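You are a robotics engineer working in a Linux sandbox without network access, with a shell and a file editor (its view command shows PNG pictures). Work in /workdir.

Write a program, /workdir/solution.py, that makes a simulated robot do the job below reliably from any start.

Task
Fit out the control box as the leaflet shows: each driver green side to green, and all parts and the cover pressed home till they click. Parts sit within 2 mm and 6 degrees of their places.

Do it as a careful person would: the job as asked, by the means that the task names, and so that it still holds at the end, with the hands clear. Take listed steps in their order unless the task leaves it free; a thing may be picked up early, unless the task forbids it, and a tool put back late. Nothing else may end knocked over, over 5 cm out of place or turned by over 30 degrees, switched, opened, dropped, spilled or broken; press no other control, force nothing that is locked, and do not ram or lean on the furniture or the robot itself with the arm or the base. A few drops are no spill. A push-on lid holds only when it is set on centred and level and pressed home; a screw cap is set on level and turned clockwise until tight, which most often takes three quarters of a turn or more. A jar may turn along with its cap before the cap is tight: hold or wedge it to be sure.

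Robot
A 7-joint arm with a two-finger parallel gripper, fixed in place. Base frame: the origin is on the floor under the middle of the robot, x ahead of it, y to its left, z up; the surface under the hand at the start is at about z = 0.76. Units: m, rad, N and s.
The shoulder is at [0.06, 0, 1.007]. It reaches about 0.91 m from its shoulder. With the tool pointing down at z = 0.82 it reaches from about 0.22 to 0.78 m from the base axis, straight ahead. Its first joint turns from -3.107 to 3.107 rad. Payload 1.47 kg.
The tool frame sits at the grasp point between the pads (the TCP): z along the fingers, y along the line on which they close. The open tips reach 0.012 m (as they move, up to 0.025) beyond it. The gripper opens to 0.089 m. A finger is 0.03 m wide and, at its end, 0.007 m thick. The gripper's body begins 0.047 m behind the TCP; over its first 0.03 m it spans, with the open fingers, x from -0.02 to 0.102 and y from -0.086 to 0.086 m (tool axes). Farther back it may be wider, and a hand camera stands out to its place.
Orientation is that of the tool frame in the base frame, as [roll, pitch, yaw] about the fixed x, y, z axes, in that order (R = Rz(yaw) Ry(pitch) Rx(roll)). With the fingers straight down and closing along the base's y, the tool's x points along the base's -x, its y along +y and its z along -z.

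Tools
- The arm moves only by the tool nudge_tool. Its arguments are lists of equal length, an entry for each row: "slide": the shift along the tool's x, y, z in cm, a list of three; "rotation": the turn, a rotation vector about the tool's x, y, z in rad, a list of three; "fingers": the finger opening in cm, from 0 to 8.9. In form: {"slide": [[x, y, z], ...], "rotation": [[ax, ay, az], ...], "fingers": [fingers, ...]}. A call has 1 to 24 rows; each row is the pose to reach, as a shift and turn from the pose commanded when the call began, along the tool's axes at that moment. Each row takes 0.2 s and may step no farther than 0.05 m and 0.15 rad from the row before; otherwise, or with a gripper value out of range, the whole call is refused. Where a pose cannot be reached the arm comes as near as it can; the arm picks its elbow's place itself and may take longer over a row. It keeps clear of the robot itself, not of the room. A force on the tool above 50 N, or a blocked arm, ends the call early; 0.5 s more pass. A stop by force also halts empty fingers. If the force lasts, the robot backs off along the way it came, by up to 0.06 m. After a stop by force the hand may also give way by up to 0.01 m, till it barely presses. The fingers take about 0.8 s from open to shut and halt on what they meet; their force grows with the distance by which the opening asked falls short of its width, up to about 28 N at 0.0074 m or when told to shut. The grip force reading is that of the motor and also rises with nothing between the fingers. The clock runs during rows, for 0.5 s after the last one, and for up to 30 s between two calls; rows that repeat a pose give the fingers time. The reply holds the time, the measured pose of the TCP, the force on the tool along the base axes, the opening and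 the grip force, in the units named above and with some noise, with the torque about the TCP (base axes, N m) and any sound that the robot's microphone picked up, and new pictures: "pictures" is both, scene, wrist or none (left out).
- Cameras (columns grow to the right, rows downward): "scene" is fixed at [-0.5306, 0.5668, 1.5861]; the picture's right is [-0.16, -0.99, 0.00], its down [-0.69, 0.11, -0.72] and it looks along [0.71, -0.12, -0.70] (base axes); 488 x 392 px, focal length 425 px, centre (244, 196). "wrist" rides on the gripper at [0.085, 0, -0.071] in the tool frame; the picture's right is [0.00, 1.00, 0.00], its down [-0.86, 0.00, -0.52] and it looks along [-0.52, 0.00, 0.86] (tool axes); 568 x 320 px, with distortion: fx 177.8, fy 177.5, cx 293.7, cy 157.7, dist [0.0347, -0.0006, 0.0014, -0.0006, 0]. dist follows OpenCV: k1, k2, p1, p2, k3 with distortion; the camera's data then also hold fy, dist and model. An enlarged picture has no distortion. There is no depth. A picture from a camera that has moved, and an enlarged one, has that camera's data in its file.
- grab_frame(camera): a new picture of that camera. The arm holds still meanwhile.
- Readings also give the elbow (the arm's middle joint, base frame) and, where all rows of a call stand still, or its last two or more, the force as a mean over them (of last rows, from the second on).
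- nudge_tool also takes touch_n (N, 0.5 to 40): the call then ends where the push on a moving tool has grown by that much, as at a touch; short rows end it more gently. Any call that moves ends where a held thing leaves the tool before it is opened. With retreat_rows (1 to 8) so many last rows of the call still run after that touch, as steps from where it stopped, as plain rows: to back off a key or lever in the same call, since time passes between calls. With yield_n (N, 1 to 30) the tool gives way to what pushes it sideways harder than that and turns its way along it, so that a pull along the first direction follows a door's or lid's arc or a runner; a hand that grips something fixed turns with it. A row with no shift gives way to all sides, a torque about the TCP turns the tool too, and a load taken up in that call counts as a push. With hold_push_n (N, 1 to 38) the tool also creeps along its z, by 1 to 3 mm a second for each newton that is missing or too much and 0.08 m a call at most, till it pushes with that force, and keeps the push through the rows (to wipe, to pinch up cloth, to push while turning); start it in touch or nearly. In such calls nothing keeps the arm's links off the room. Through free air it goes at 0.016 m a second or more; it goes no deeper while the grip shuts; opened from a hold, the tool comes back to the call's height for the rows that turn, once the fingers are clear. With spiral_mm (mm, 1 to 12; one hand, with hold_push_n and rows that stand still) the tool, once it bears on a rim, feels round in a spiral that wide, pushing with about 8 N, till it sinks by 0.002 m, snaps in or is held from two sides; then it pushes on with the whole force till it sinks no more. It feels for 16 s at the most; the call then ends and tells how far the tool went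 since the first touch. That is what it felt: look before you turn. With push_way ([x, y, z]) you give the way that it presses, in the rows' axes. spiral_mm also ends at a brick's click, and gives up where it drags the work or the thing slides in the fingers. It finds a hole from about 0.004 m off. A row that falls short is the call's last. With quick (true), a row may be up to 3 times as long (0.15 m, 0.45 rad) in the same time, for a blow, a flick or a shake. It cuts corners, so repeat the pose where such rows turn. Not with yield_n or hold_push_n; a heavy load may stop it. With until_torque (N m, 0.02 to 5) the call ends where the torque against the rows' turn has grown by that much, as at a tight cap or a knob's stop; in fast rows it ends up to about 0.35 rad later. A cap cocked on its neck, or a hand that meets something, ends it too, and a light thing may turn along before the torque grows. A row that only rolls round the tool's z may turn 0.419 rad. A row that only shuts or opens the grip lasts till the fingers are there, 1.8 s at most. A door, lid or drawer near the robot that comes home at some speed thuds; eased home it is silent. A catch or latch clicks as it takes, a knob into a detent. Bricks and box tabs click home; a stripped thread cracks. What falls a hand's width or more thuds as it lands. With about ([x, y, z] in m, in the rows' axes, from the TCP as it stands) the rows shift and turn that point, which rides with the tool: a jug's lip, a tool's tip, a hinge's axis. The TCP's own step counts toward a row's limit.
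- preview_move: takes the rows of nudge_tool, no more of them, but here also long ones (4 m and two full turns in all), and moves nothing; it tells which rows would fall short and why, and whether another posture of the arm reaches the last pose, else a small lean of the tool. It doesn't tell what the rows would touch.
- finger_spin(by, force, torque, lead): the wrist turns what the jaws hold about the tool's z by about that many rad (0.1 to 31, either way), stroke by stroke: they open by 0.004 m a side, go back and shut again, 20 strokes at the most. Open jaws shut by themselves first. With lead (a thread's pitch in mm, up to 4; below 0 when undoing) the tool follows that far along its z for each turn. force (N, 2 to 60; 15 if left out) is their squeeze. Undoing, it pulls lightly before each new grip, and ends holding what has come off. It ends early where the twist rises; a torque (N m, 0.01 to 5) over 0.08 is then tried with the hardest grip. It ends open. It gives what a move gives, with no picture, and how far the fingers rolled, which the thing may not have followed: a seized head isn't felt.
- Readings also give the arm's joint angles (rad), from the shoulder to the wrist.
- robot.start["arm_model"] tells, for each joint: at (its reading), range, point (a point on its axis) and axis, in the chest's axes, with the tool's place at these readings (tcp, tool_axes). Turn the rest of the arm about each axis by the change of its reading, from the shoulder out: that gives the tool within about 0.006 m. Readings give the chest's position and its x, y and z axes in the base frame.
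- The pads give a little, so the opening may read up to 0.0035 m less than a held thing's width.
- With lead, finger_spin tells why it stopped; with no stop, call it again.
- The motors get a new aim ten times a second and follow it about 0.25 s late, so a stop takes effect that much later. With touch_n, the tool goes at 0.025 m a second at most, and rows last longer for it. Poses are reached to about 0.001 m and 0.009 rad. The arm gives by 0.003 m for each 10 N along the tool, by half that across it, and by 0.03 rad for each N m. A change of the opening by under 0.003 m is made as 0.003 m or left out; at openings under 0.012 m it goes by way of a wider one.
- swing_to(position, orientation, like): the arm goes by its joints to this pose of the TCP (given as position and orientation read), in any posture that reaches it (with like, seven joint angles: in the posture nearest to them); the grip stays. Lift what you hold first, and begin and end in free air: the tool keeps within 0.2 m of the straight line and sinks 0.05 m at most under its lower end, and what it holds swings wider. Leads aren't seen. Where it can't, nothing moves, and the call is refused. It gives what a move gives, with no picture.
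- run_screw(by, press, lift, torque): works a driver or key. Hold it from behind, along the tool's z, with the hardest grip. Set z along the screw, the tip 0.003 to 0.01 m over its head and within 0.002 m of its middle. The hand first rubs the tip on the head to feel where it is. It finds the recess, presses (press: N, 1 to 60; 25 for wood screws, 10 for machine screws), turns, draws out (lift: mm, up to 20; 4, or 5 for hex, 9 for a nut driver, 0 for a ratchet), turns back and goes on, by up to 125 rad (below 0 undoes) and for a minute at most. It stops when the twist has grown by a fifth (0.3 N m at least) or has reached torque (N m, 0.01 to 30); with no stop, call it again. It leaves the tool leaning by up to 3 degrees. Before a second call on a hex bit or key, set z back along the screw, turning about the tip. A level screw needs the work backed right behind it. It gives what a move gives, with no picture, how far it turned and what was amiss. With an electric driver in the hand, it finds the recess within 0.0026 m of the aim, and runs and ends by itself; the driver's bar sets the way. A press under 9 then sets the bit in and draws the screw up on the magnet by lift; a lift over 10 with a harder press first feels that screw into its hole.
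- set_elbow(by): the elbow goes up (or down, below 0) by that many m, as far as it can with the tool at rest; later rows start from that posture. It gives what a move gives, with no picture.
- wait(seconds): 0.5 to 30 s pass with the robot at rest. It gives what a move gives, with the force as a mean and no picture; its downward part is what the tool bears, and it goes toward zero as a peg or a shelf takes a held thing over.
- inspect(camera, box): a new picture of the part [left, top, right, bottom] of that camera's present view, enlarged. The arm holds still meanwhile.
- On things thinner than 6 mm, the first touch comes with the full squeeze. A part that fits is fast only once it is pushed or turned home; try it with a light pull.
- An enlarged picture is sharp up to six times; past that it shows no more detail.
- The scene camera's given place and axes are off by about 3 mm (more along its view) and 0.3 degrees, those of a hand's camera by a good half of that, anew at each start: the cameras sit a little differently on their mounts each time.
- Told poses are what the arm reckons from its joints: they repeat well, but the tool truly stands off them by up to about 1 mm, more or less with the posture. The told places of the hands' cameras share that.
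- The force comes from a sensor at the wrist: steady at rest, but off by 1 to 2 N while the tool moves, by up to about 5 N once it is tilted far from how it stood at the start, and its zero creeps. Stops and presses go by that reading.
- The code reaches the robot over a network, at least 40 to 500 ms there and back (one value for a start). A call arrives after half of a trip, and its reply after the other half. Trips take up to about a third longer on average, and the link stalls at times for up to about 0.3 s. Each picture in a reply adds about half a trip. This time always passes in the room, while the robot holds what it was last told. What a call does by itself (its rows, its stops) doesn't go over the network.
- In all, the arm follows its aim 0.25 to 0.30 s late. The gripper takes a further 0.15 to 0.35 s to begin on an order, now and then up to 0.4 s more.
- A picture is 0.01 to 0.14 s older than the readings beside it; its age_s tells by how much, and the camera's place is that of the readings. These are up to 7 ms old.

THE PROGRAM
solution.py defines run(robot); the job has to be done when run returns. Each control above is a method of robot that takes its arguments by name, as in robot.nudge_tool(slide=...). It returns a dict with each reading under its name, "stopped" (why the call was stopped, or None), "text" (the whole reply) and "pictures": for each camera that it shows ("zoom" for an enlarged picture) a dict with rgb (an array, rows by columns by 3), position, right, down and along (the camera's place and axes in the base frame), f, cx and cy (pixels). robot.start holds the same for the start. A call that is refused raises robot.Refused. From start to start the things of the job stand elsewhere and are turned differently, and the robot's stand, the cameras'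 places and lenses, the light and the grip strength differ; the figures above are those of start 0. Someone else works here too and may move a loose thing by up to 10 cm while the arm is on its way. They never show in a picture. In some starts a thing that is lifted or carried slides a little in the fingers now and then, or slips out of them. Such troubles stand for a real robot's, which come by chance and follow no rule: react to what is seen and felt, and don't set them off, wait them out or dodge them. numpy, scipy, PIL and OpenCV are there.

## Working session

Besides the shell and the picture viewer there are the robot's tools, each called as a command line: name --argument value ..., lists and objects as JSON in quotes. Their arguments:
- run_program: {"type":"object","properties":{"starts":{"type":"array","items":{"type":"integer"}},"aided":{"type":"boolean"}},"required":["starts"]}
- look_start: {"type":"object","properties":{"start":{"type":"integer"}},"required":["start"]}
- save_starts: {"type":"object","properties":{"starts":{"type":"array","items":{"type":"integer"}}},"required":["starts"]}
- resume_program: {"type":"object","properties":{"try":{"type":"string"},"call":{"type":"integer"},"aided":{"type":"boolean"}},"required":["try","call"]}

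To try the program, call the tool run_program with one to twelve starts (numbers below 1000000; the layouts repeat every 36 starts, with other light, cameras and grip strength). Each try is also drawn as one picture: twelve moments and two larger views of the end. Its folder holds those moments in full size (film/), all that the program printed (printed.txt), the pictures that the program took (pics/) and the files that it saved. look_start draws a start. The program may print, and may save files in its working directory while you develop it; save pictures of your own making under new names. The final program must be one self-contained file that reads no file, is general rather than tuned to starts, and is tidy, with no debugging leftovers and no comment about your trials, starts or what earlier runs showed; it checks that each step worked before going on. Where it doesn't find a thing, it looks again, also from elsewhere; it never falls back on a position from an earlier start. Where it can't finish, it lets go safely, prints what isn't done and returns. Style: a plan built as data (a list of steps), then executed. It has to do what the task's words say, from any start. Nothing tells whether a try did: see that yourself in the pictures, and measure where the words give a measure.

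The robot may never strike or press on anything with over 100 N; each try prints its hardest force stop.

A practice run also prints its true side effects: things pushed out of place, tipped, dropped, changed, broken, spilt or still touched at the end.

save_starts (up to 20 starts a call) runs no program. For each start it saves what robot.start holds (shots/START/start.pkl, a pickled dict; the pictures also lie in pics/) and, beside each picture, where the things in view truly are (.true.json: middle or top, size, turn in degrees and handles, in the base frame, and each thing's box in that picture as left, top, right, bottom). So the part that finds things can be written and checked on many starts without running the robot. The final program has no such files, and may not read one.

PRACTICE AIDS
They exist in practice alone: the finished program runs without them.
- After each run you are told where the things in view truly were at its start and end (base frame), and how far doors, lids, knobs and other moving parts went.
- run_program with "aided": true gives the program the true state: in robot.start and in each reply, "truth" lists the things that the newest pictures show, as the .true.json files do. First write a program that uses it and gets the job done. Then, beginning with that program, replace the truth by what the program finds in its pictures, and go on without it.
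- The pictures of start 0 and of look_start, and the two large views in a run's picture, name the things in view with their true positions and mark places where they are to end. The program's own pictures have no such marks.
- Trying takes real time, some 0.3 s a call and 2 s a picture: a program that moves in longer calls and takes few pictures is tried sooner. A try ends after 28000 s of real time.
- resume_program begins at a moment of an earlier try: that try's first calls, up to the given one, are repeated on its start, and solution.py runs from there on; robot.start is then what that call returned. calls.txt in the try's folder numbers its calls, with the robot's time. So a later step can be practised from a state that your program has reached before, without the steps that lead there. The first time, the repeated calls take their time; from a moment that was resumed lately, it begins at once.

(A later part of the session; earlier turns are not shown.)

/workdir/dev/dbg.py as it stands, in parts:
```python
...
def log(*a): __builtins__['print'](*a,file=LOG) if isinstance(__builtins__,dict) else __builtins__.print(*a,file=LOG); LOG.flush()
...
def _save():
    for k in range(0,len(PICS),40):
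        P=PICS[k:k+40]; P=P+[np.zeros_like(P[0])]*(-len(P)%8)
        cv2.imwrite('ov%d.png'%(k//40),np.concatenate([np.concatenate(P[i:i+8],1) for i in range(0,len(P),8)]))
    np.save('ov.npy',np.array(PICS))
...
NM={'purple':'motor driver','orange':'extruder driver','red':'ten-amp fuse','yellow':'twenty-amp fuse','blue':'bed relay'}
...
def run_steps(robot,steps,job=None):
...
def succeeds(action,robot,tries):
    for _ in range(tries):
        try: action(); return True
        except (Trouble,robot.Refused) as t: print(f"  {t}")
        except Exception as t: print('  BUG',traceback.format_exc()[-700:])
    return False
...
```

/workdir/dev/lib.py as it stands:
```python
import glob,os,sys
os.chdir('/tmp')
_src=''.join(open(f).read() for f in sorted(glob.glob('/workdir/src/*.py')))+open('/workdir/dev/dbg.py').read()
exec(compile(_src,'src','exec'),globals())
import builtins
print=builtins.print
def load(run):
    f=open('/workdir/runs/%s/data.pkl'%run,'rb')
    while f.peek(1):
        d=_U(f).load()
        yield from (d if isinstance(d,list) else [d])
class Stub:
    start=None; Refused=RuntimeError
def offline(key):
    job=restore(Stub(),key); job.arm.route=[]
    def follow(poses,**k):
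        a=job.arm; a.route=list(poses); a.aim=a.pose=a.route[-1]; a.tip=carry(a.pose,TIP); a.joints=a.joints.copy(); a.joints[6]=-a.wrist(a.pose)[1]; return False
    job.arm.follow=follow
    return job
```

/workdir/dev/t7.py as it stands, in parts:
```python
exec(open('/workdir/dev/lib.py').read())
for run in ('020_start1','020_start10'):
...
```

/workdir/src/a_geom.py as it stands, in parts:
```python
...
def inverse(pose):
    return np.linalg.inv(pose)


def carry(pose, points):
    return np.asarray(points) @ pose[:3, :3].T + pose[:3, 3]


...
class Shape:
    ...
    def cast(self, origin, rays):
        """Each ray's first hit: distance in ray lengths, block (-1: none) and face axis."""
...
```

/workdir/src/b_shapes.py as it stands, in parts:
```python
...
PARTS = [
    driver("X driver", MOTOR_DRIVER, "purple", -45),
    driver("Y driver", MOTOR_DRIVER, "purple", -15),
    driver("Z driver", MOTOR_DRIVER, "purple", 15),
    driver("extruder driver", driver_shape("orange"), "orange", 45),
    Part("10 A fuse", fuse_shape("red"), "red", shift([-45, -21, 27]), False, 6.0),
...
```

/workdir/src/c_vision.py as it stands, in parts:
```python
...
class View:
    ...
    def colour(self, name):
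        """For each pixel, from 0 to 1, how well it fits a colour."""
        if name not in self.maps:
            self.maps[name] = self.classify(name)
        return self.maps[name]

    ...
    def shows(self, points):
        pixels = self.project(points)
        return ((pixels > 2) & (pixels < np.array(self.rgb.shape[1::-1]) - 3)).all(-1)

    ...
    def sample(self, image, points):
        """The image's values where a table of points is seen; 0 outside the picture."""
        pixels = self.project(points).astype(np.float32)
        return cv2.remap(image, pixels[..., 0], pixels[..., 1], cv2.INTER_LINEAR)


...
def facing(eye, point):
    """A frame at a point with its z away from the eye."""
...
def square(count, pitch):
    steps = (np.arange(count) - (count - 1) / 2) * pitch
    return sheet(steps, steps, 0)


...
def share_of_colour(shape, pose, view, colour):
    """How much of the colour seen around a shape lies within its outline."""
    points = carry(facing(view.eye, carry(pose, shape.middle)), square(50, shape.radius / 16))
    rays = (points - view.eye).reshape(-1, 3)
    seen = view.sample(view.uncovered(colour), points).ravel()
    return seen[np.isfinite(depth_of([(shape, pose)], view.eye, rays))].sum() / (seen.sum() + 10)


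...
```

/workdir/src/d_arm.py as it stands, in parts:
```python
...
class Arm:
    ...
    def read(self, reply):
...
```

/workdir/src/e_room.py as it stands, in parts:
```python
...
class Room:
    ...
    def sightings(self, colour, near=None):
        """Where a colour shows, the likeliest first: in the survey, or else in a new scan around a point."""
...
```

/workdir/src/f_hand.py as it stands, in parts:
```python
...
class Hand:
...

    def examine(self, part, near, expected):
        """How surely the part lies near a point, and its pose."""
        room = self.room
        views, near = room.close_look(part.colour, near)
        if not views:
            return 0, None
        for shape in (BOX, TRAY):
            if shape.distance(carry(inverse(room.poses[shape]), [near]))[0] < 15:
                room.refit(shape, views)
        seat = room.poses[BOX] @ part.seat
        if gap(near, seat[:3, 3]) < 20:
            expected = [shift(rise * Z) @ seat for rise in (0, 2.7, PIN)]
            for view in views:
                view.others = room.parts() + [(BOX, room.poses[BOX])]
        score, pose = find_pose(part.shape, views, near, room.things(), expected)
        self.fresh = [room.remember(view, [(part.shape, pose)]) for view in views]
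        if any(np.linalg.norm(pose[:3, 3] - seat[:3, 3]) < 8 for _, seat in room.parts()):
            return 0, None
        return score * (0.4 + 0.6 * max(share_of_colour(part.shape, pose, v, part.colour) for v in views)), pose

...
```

```bash
cd /workdir && bash dev/brief.sh 037_start46 037_start38 037_start41 037_start54 | cut -c1-170
```

```text
#### 037_start46
    stage [ 654. -360.  760.] head 0.60 edge [592.   0. 760.] cover [ 716. -225.  760.] box [750. -22. 760.] mount [ 0.1 -1.7 -3. ]
    MOVED control box [750. -22. 774.] -> [717. -22. 774.] call 33
X driver [t=75 call 45]
    >>   the fingers don't hold it as they should [t=100 call 56]
    early touch 7.5 [0.  0.1 0.6]
Y driver [t=260 call 138]
    press (False, np.float64(3.8)) z0 792.5 -0.0@3 0.5@6 1.4@7 1.5@11 3.6@10 3.6@12 3.7@16 3.7@18 3.7@22 3.7@24 3.7@27 3.8@29 3.8@33 3.8@34 3.8@39 3.8@39 3.8@40 side 3
Z driver [t=450 call 238]
extruder driver [t=605 call 315]
    examine [838.  84. 768.] 0.00   pic 22
    examine [899. 239. 768.] 0.05 [899. 261. 782.] tilt 169 head -91 err 239.7,67 pic 23
    SHOVE [731.  84. 774.] -> [727.  69. 773.] z [ 0.18  0.66 -0.73]
    SHORT 4 0.01 q [ 0.05  0.92  0.11  1.15 -0.1   1.06 -1.08] twist 1.13 tip [736.  77. 777.] call 356
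10 A fuse [t=820 call 423]
    >>   the hand came down on something [t=857 call 437]
    SHOVE [ 874. -131.  762.] -> [814. -71. 762.] z [ 0.48 -0.49 -0.73]
    >>   out of reach [t=943 call 473]
    early touch 9.9 [-0.9 -0.1  1.4]
    put_aside
20 A fuse [t=1073 call 542]
bed relay [t=1187 call 604]
    >>   out of reach [t=1217 call 617]
    early touch 10.0 [-1.2 -0.8  2.6]
    put_aside
put on the cover [t=1351 call 688]
    early touch 7.6 [-1.3 -0.5  1.1]
    >> END cpu 118 rss 402 [(-1, -1), (-1, -1), (-1, -1)] [t=1407 call 722]
#### 037_start38
    stage [ 526. -440.  760.] head 0.30 edge [440.   0. 760.] cover [ 564. -175.  760.] box [611.  25. 760.] mount [ 0.1 -0.8 -3.1]
X driver [t=36 call 24]
Y driver [t=187 call 101]
Z driver [t=337 call 177]
    >>   the fingers don't hold it as they should [t=364 call 188]
    examine [659. 267. 767.] 0.00   pic 14
extruder driver [t=539 call 280]
    held 0.13 d [-0.1  0.   0. ] [ 0.1 -0.1 -0.2] pic 26
    held 0.12 d [ 0.1 -0.   0. ] [-0.1  0.2 -0.1] pic 27
10 A fuse [t=700 call 359]
20 A fuse [t=809 call 418]
bed relay [t=922 call 480]
    sits True share 0.59 sup 0.26 [ 0. -1.  1.] pic 46
put on the cover [t=1041 call 541]
    early touch 7.5 [-0.4  0.   0. ]
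    >> END cpu 85 rss 395 [(-1, -1), (-1, -1), (-1, -1)] [t=1089 call 569]
#### 037_start41
    stage [ 578. -420.  760.] head 0.45 edge [492.   0. 760.] cover [ 591. -112.  760.] box [621.  73. 760.] mount [-0.6  0.4  0.3]
X driver [t=35 call 24]
    STOP stopped in row 11: the held thing left the tool; the commanded pose is [] tip [ 575. -422.  806.] F [ 0.22 -0.13 -0.33] w 0.0
    >>   stopped in row 11: the held thing left the tool [t=70 call 39]
    examine [ 572. -423.  768.] 0.00   pic 0
Y driver [t=236 call 129]
    examine [542. 294. 768.] 0.31 [545. 299. 768.] tilt 102 head -114 err 0.5,0 pic 8
    >>   the fingers don't hold it as they should [t=265 call 141]
    examine [542. 294. 767.] 0.00   pic 8
    examine [561. 367. 768.] 0.35 [565. 374. 768.] tilt 102 head -117 err 0.4,0 pic 9
Z driver [t=432 call 231]
    early touch 7.8 [0.2 0.3 0.1]
    examine [ 589. -420.  771.] 0.34 [ 590. -420.  765.] tilt 0 head 48 err 0.7,0 pic 18
    held 0.19 d [ 0.2 -0.  -0.1] [-0.  -0.4  0.1] pic 21
extruder driver [t=590 call 313]
    examine [590. 452. 768.] 0.00   pic 22
    examine [577. 455. 768.] 0.00   pic 22
    examine [762. 270. 768.] 0.27 [758. 276. 768.] tilt 102 head -10 err 0.4,0 pic 23
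10 A fuse [t=782 call 410]
20 A fuse [t=896 call 471]
    STOP stopped in row 10: the held thing left the tool; the commanded pose is [] tip [611. 115. 816.] F [ 0.4  0.4 -0.2] w 0.0
    >>   stopped in row 10: the held thing left the tool [t=930 call 487]
    examine [613. 117. 768.] 0.00   pic 37
bed relay [t=1054 call 558]
    held 0.45 d [ 1.3 -0.1 -1.5] [ 0.   4.6 -0. ] pic 46
put on the cover [t=1173 call 622]
    held 0.17 d [ 0.6  0.1 -0. ] [ 0.   0.3 -0.4] pic 51
    early touch 7.2 [0.2 0.4 0. ]
    >> END cpu 98 rss 397 [(-1, -1), (-1, -1), (-1, -1)] [t=1227 call 653]
#### 037_start54
    stage [ 474. -420.  760.] head 0.30 edge [388.   0. 760.] cover [ 535. -233.  760.] box [581.  32. 760.] mount [-1.   0.  -1.8]
X driver [t=33 call 23]
    examine [526. 336. 768.] 0.31 [531. 343. 770.] tilt 90 head -111 err 2.7,10 WRONG pic 0
Y driver [t=198 call 106]
    >>   the fingers don't hold it as they should [t=224 call 117]
    examine [449. 251. 767.] 0.00   pic 7
Z driver [t=384 call 203]
    examine [656. 278. 768.] 0.33 [649. 270. 771.] tilt 120 head 31 err 1.8,1 pic 15
    examine [ 470. -422.  768.] 0.31 [ 471. -420.  771.] tilt 120 head 158 err 0.9,1 pic 16
    examine [ 470. -422.  768.] 0.35 [ 474. -420.  771.] tilt 120 head -163 err 1.1,1 pic 17
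    examine [ 483. -421.  776.] 0.34 [ 497. -415.  770.] tilt 96 head 24 err 1.7,1 pic 18
extruder driver [t=658 call 335]
    examine [448. 326. 768.] 0.29 [440. 321. 768.] tilt 102 head 79 err 1.1,0 pic 25
10 A fuse [t=819 call 415]
20 A fuse [t=931 call 475]
bed relay [t=1042 call 536]
    held 0.56 d [-1.5 -0.3 -2. ] [-0.1 -2.8 -0.1] pic 46
put on the cover [t=1162 call 598]
    early touch 8.1 [-0.3  0.6  0.3]
    >> END cpu 103 rss 399 [(-1, -1), (-1, -1), (-1, -1)] [t=1213 call 627]
```

```bash
cd /workdir && awk '/fit the X driver/,/fit the extruder/' runs/037_start46/log.txt | grep -v "^== ck" | cut -c1-200 | sed -n 8,60p; ls runs/037_start46; ls runs/*/data.pkl | wc -l; du -sh runs; df -h /workdir | tail -1
```

```text
   gripped w 20.3 held [-2.7 -0.  25. ]
   weight 0.08
  examine [ 649. -363.  767.] 0.60 [ 655. -360.  768.] tilt 102 head -146 err 1.0,0 pic 3
   gripped w 20.3 held [-6.7 -0.  26.6]
  examine [ 664. -360.  773.] 0.41 [ 664. -359.  766.] tilt 0 head 104 err 1.4,0 pic 4
   grasp -2.4 tip [ 664. -359.  767.] z [ 0.  0. -1.] cam 1.8 open 30/20 cov 0.74 strain 1.6 risk 0.0 0.0
   gripped w 20.3 held [-0.2  0.  25.8]
   weight 0.26
   held 0.41 d [ 0.1  0.2 -0.4] [-0.1 -2.2 -0.3] pic 5
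   box True 0.46 d [ 0.1 -0.1  0.8] [-0.  0. -0.]
   box True 0.40 d [-0.1 -0.2 -0. ] [-0.  -0.  -0.1]
   held 0.31 d [-0.  -0.  -0.1] [ 0.  -0.5 -0.1] pic 6
   held 0.28 d [-0.1 -0.  -0.1] [-0.  -0.2  0. ] pic 7
   rim d [ 1.  -0.1  1. ]
   press (True, np.float64(4.8)) z0 793.8 0.3@4 0.8@6 1.0@8 1.0@11 1.8@14 1.8@15 5.1@14 5.1@17 side 2
   sits True share 0.83 sup 0.24 [-1. -1.  0.] pic 8
>> fit the Y driver [t=260 call 138]
  examine [648. 242. 768.] 0.51 [656. 247. 769.] tilt 102 head -141 err 1.6,0 pic 9
   grasp 2.0 tip [653. 246. 761.] z [ 0.  0. -1.] cam 0.3 open 33/23 cov 0.97 strain 0.0 risk 0.0 0.0
   gripped w 21.3 held [ 2.2 -0.8 17.3]
   weight 0.20
  examine [ 649. -363.  768.] 0.59 [ 654. -361.  768.] tilt 102 head -151 err 1.1,0 pic 10
   gripped w 20.3 held [-7.  -0.  26.4]
  examine [ 665. -361.  773.] 0.41 [ 665. -359.  765.] tilt 0 head 98 err 1.9,0 pic 11
   grasp -0.8 tip [ 665. -359.  766.] z [-0.  0. -1.] cam 1.7 open 30/20 cov 0.74 strain 1.6 risk 0.0 0.0
   gripped w 20.3 held [ 0.1  0.  25.2]
   weight 0.16
   held 0.38 d [-0.4  0.2 -0. ] [-0.2 -2.2 -0.2] pic 12
   box True 0.38 d [ 0.  -0.1 -0. ] [-0.  -0.   0.1]
   box True 0.37 d [ 0.  -0.  -0.1] [-0.  -0.   0.1]
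   held 0.28 d [-0.1 -0.  -0.2] [-0.  -0.7  0.1] pic 13
   held 0.29 d [-0.1  0.  -0.1] [-0.   0.  -0.1] pic 14
   rim d [ 0.9 -0.   0.9]
   press (False, np.float64(3.8)) z0 792.5 -0.0@3 0.5@6 1.4@7 1.5@11 3.6@10 3.6@12 3.7@16 3.7@18 3.7@22 3.7@24 3.7@27 3.8@29 3.8@33 3.8@34 3.8@39 3.8@39 3.8@40 side 3
   press (True, np.float64(2.3)) z0 806.4 0.1@3 0.4@6 1.5@7 2.4@8 side 1
   sits True share 0.88 sup 0.30 [-0. -0. -1.] pic 15
>> fit the Z driver [t=450 call 238]
  examine [630.  12. 768.] 0.51 [629.  21. 768.] tilt 102 head -78 err 1.2,0 pic 16
   grasp 0.6 tip [629.  19. 761.] z [ 0.  0. -1.] cam -1.4 open 30/20 cov 0.90 strain 0.2 risk 0.0 0.0
   gripped w 20.3 held [-2.6  0.  17.8]
   weight 0.10
  examine [ 650. -364.  767.] 0.59 [ 655. -360.  768.] tilt 102 head -146 err 1.7,0 pic 17
   gripped w 20.3 held [-6.9  0.  26.5]
  examine [ 664. -361.  773.] 0.38 [ 664. -360.  766.] tilt 0 head 103 err 1.2,0 pic 18
   grasp -0.8 tip [ 664. -360.  766.] z [ 0. -0. -1.] cam -1.3 open 30/20 cov 0.74 strain 1.2 risk 0.0 0.0
   gripped w 20.3 held [-0.5  0.  26.5]
   weight 0.12
   held 0.47 d [ 0.6 -0.2  0. ] [-0.1  0.9  0. ] pic 19
   box True 0.46 d [-0.5  0.5 -0.2] [-0. -0. -0.]
   box True 0.40 d [ 0.1 -0.3  0.1] [ 0.  -0.   0.2]
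   held 0.44 d [-0.   0.  -0.1] [0.1 1.1 0.1] pic 20
   held 0.41 d [-0.   0.  -0.1] [ 0.   0.5 -0. ] pic 21
   rim d [-0.7  0.1  0.5]
calls.txt
data.pkl
film
film.png
log.txt
ov.npy
ov0.png
ov1.png
pics
printed.txt
solution.py
31
1.5G	runs
/dev/vda        252G  6.5G   75G   8% /
```

```bash
cd /workdir && cat > dev/fill.py <<'E'
exec(open('/workdir/dev/lib.py').read())
import glob,pickle
def fill(shape,pose,view,colour):
    points = carry(facing(view.eye, carry(pose, shape.middle)), square(34, shape.radius / 16))
    rays = (points - view.eye).reshape(-1, 3)
    hit, block, _ = shape.cast(carry(inverse(pose), view.eye), rays @ pose[:3, :3])
    own=(block>=0)&(shape.colour[block]==shape.colours.index(colour))&view.shows(view.eye+rays)
    c=view.sample(view.colour(colour),points).ravel(); d=view.sample(view.colour('dark'),points).ravel()
    b=view.sample(view.brightness,points).ravel(); s=view.sample(view.saturation,points).ravel()
    return c[own].mean(), np.maximum(c,d)[own].mean()
out=[]
for r in sorted(glob.glob('/workdir/runs/*/data.pkl')):
    run=r.split('/')[-2]
    if run<'024': continue
    try:
        for i,d in enumerate(load(run)):
            if not isinstance(d,dict) or d.get('kind')!='pose': continue
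            part=next(p for p in PARTS if p.shape is d['shape']); sc,pose=d['result']; views=d['views']
            sh=max(share_of_colour(part.shape,pose,v,part.colour) for v in views)
            mid=carry(pose,part.shape.middle); T=[np.linalg.norm(np.array(t['centre'])*1000-mid) for t in d['truth'] if t['name']==NM[part.colour]]
            f=[fill(part.shape,pose,v,part.colour) for v in views]
            out.append((run,i,part.colour,sc,sh,min(T+[999]),f,bool(d['truth']),len(d['expected'])))
    except Exception as e: print(run,'ERR',repr(e)[:100])
pickle.dump(out,open('/tmp/fill.pkl','wb')); print(len(out))
E
time python3 dev/fill.py
```

```text
024_start2 ERR TypeError("object of type 'NoneType' has no len()")
024_start3 ERR TypeError("object of type 'NoneType' has no len()")
025_start10 ERR TypeError("object of type 'NoneType' has no len()")
025_start2 ERR TypeError("object of type 'NoneType' has no len()")
025_start3 ERR TypeError("object of type 'NoneType' has no len()")
026_start5 ERR TypeError("object of type 'NoneType' has no len()")
027_start4 ERR TypeError("object of type 'NoneType' has no len()")
027_start7 ERR TypeError("object of type 'NoneType' has no len()")
027_start8 ERR TypeError("object of type 'NoneType' has no len()")
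028_start6 ERR TypeError("object of type 'NoneType' has no len()")
028_start8 ERR TypeError("object of type 'NoneType' has no len()")
028_start9 ERR TypeError("object of type 'NoneType' has no len()")
029_start13 ERR TypeError("object of type 'NoneType' has no len()")
029_start14 ERR TypeError("object of type 'NoneType' has no len()")
029_start15 ERR TypeError("object of type 'NoneType' has no len()")
175
real	0m4.146s
user	0m3.601s
sys	0m0.533s
```

```bash
cd /workdir && sed -i "s/^            sh=max/            for v in views: v.others=v.others if v.others is not None else ()\n            d['expected']=d['expected'] if d['expected'] is not None else []\n            sh=max/" dev/fill.py && python3 dev/fill.py && cat > /tmp/an.py <<'E'
import pickle,numpy as np
O=pickle.load(open('/tmp/fill.pkl','rb'))
for col in ('purple','orange','red','yellow','blue'):
    T=[o for o in O if o[2]==col and o[7] and o[5]<5]; F=[o for o in O if o[2]==col and o[7] and o[5]>12]
    print(col,len(T),len(F))
    def row(o): return '%s/%d sup %.2f sh %.2f tot %.2f fill %s'%(o[0],o[1],o[3],o[4],o[3]*(.4+.6*o[4]),np.round(o[6],2).tolist())
    for o in sorted(T,key=lambda o:max(f[0] for f in o[6]))[:5]: print('   T',row(o))
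    for o in sorted(T,key=lambda o:o[3]*(.4+.6*o[4]))[:3]: print('   t',row(o))
    for o in sorted(F,key=lambda o:-o[3]*(.4+.6*o[4]))[:8]: print('   F',row(o),'%.0f'%o[5])
E
python3 /tmp/an.py
```

```text
403
purple 188 6
   T 027_start8/4 sup 0.56 sh 0.88 tot 0.52 fill [[0.4300000071525574, 0.7799999713897705], [0.4000000059604645, 0.7099999785423279]]
   T 027_start8/3 sup 0.42 sh 0.89 tot 0.40 fill [[0.46000000834465027, 0.8100000023841858], [0.4000000059604645, 0.7699999809265137]]
   T 028_start8/7 sup 0.59 sh 0.92 tot 0.56 fill [[0.38999998569488525, 0.8500000238418579], [0.49000000953674316, 0.9200000166893005]]
   T 037_start41/9 sup 0.42 sh 0.88 tot 0.39 fill [[0.49000000953674316, 0.8100000023841858], [0.36000001430511475, 0.6600000262260437]]
   T 027_start8/1 sup 0.60 sh 0.92 tot 0.57 fill [[0.44999998807907104, 0.800000011920929], [0.5, 0.8899999856948853]]
   t 037_start54/8 sup 0.32 sh 0.95 tot 0.31 fill [[0.8799999952316284, 0.9200000166893005], [0.6700000166893005, 0.9100000262260437]]
   t 037_start54/0 sup 0.32 sh 0.93 tot 0.31 fill [[0.8399999737739563, 0.9100000262260437], [0.6499999761581421, 0.7599999904632568]]
   t 037_start41/4 sup 0.33 sh 0.92 tot 0.31 fill [[0.5299999713897705, 0.699999988079071], [0.5600000023841858, 0.6499999761581421]]
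   F 027_start4/7 sup 0.18 sh 0.46 tot 0.12 fill [[0.7400000095367432, 0.7799999713897705], [0.7099999785423279, 0.8199999928474426]] 280
   F 027_start7/7 sup 0.20 sh 0.29 tot 0.12 fill [[0.9100000262260437, 0.9100000262260437], [0.8199999928474426, 0.8199999928474426]] 285
   F 027_start4/6 sup 0.15 sh 0.32 tot 0.09 fill [[0.8199999928474426, 0.8299999833106995], [0.5799999833106995, 0.6700000166893005]] 308
   F 027_start4/8 sup 0.13 sh 0.32 tot 0.07 fill [[0.7300000190734863, 0.7900000214576721], [0.5899999737739563, 0.7200000286102295]] 283
   F 027_start7/8 sup 0.13 sh 0.30 tot 0.07 fill [[0.5, 0.5], [0.6800000071525574, 0.6899999976158142]] 258
   F 027_start7/6 sup 0.13 sh 0.21 tot 0.07 fill [[0.7900000214576721, 0.7900000214576721], [0.7099999785423279, 0.7699999809265137]] 280
orange 57 3
   T 028_start8/10 sup 0.60 sh 0.89 tot 0.56 fill [[0.5, 0.5199999809265137], [0.5099999904632568, 0.5299999713897705]]
   T 028_start8/11 sup 0.35 sh 0.90 tot 0.33 fill [[0.5400000214576721, 0.5699999928474426], [0.3100000023841858, 0.38999998569488525]]
   T 037_start46/12 sup 0.40 sh 0.90 tot 0.37 fill [[0.5400000214576721, 0.6100000143051147], [0.5600000023841858, 0.5699999928474426]]
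   T 037_start46/15 sup 0.51 sh 0.92 tot 0.49 fill [[0.6000000238418579, 0.6200000047683716], [0.550000011920929, 0.5899999737739563]]
   T 037_start46/13 sup 0.42 sh 0.90 tot 0.40 fill [[0.6100000143051147, 0.7200000286102295], [0.44999998807907104, 0.46000000834465027]]
   t 037_start41/11 sup 0.39 sh 0.51 tot 0.27 fill [[0.9599999785423279, 0.9599999785423279], [0.36000001430511475, 0.36000001430511475]]
   t 037_start54/13 sup 0.37 sh 0.65 tot 0.29 fill [[0.8899999856948853, 0.8899999856948853], [0.2199999988079071, 0.2199999988079071]]
   t 028_start8/11 sup 0.35 sh 0.90 tot 0.33 fill [[0.5400000214576721, 0.5699999928474426], [0.3100000023841858, 0.38999998569488525]]
   F 037_start46/11 sup 0.09 sh 0.21 tot 0.05 fill [[0.09000000357627869, 0.9200000166893005], [0.0, 0.699999988079071]] 240
   F 027_start7/16 sup 0.09 sh 0.18 tot 0.05 fill [[0.05999999865889549, 0.05999999865889549], [0.029999999329447746, 0.029999999329447746]] 267
   F 027_start7/15 sup 0.08 sh 0.07 tot 0.04 fill [[0.0, 0.0], [0.0, 0.0]] 352
red 42 0
   T 024_start3/1 sup 0.40 sh 0.76 tot 0.34 fill [[0.9100000262260437, 0.9100000262260437], [0.4399999976158142, 0.4399999976158142]]
   T 025_start3/1 sup 0.56 sh 0.95 tot 0.54 fill [[0.9200000166893005, 0.9200000166893005], [0.9100000262260437, 0.9100000262260437]]
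   T 027_start7/20 sup 0.52 sh 0.97 tot 0.51 fill [[0.9200000166893005, 0.9200000166893005], [0.8999999761581421, 0.8999999761581421]]
   T 026_start5/13 sup 0.55 sh 0.97 tot 0.54 fill [[0.9200000166893005, 0.9200000166893005], [0.8799999952316284, 0.8799999952316284]]
   T 037_start46/17 sup 0.63 sh 0.97 tot 0.62 fill [[0.9200000166893005, 0.9200000166893005], [0.8600000143051147, 0.8600000143051147]]
   t 024_start3/1 sup 0.40 sh 0.76 tot 0.34 fill [[0.9100000262260437, 0.9100000262260437], [0.4399999976158142, 0.4399999976158142]]
   t 024_start3/0 sup 0.47 sh 0.80 tot 0.41 fill [[0.9800000190734863, 0.9800000190734863], [0.8799999952316284, 0.8999999761581421]]
   t 025_start3/0 sup 0.51 sh 0.82 tot 0.46 fill [[0.9599999785423279, 0.9700000286102295], [0.8999999761581421, 0.8999999761581421]]
yellow 53 0
   T 029_start13/20 sup 0.51 sh 0.96 tot 0.50 fill [[0.8999999761581421, 0.8999999761581421], [0.8999999761581421, 0.8999999761581421]]
   T 037_start46/21 sup 0.63 sh 0.97 tot 0.61 fill [[0.9200000166893005, 0.9200000166893005], [0.8399999737739563, 0.8399999737739563]]
   T 028_start6/14 sup 0.55 sh 0.97 tot 0.54 fill [[0.9300000071525574, 0.9300000071525574], [0.9100000262260437, 0.9100000262260437]]
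   T 037_start0/25 sup 0.51 sh 0.97 tot 0.50 fill [[0.9399999976158142, 0.9399999976158142], [0.8500000238418579, 0.8500000238418579]]
   T 037_start38/15 sup 0.56 sh 0.97 tot 0.55 fill [[0.9399999976158142, 0.9399999976158142], [0.7799999713897705, 0.7799999713897705]]
   t 029_start13/20 sup 0.51 sh 0.96 tot 0.50 fill [[0.8999999761581421, 0.8999999761581421], [0.8999999761581421, 0.8999999761581421]]
   t 037_start0/25 sup 0.51 sh 0.97 tot 0.50 fill [[0.9399999976158142, 0.9399999976158142], [0.8500000238418579, 0.8500000238418579]]
   t 027_start7/22 sup 0.52 sh 0.96 tot 0.50 fill [[0.9700000286102295, 0.9700000286102295], [0.8199999928474426, 0.8199999928474426]]
blue 41 11
   T 037_start41/21 sup 0.50 sh 0.97 tot 0.49 fill [[0.7400000095367432, 0.7400000095367432], [0.5299999713897705, 0.7400000095367432]]
   T 025_start3/5 sup 0.54 sh 0.97 tot 0.53 fill [[0.7400000095367432, 0.7400000095367432], [0.5699999928474426, 0.5699999928474426]]
   T 025_start3/4 sup 0.39 sh 0.97 tot 0.38 fill [[0.7400000095367432, 0.7400000095367432], [0.5799999833106995, 0.5799999833106995]]
   T 029_start15/16 sup 0.44 sh 0.97 tot 0.44 fill [[0.7599999904632568, 0.7599999904632568], [0.5600000023841858, 0.5600000023841858]]
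   T 037_start41/20 sup 0.42 sh 0.97 tot 0.41 fill [[0.7599999904632568, 0.7599999904632568], [0.5899999737739563, 0.6800000071525574]]
   t 029_start13/22 sup 0.36 sh 0.97 tot 0.35 fill [[0.8100000023841858, 0.8100000023841858], [0.5600000023841858, 0.6299999952316284]]
   t 037_start39/25 sup 0.39 sh 0.95 tot 0.38 fill [[0.8399999737739563, 0.8399999737739563], [0.46000000834465027, 0.4699999988079071]]
   t 025_start3/4 sup 0.39 sh 0.97 tot 0.38 fill [[0.7400000095367432, 0.7400000095367432], [0.5799999833106995, 0.5799999833106995]]
   F 037_start0/29 sup 0.33 sh 0.72 tot 0.27 fill [[0.3799999952316284, 0.5], [0.41999998688697815, 0.5099999904632568]] 271
   F 037_start0/36 sup 0.28 sh 0.63 tot 0.22 fill [[0.3499999940395355, 0.46000000834465027], [0.20000000298023224, 0.3100000023841858]] 282
   F 037_start0/34 sup 0.31 sh 0.46 tot 0.21 fill [[0.3199999928474426, 0.46000000834465027], [0.3400000035762787, 0.49000000953674316]] 282
   F 037_start0/31 sup 0.26 sh 0.64 tot 0.20 fill [[0.47999998927116394, 0.5199999809265137], [0.14000000059604645, 0.25]] 281
   F 037_start0/37 sup 0.28 sh 0.56 tot 0.20 fill [[0.4399999976158142, 0.47999998927116394], [0.17000000178813934, 0.3400000035762787]] 272
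   F 037_start0/28 sup 0.27 sh 0.52 tot 0.19 fill [[0.41999998688697815, 0.44999998807907104], [0.2199999988079071, 0.28999999165534973]] 257
   F 037_start0/32 sup 0.26 sh 0.59 tot 0.19 fill [[0.4699999988079071, 0.5199999809265137], [0.25, 0.3199999928474426]] 281
   F 037_start0/35 sup 0.23 sh 0.57 tot 0.17 fill [[0.4300000071525574, 0.49000000953674316], [0.20999999344348907, 0.30000001192092896]] 282
```

```bash
cd /workdir && cat dev/mk.sh && cat > dev/neg.py <<'E'
def run(robot):
    job=run_steps(robot,[0]); room,hand=job.room,job.hand
    try:
        for k,n in ((0,5),(3,3),(4,3),(5,3),(6,3)):
            part=PARTS[k]; log('>>',part.name)
            for place in room.sightings(part.colour)[:n]:
                succeeds(lambda: hand.examine(part,place,()),robot,1)
    finally: _save()
E
bash dev/mk.sh dev/dbg.py dev/neg.py
```

```text
#!/bin/bash
# mk.sh [extra files]: concatenates src/*.py and extras -> solution.py
cd /workdir; cat src/*.py "$@" > solution.py; python3 -m py_compile solution.py
```

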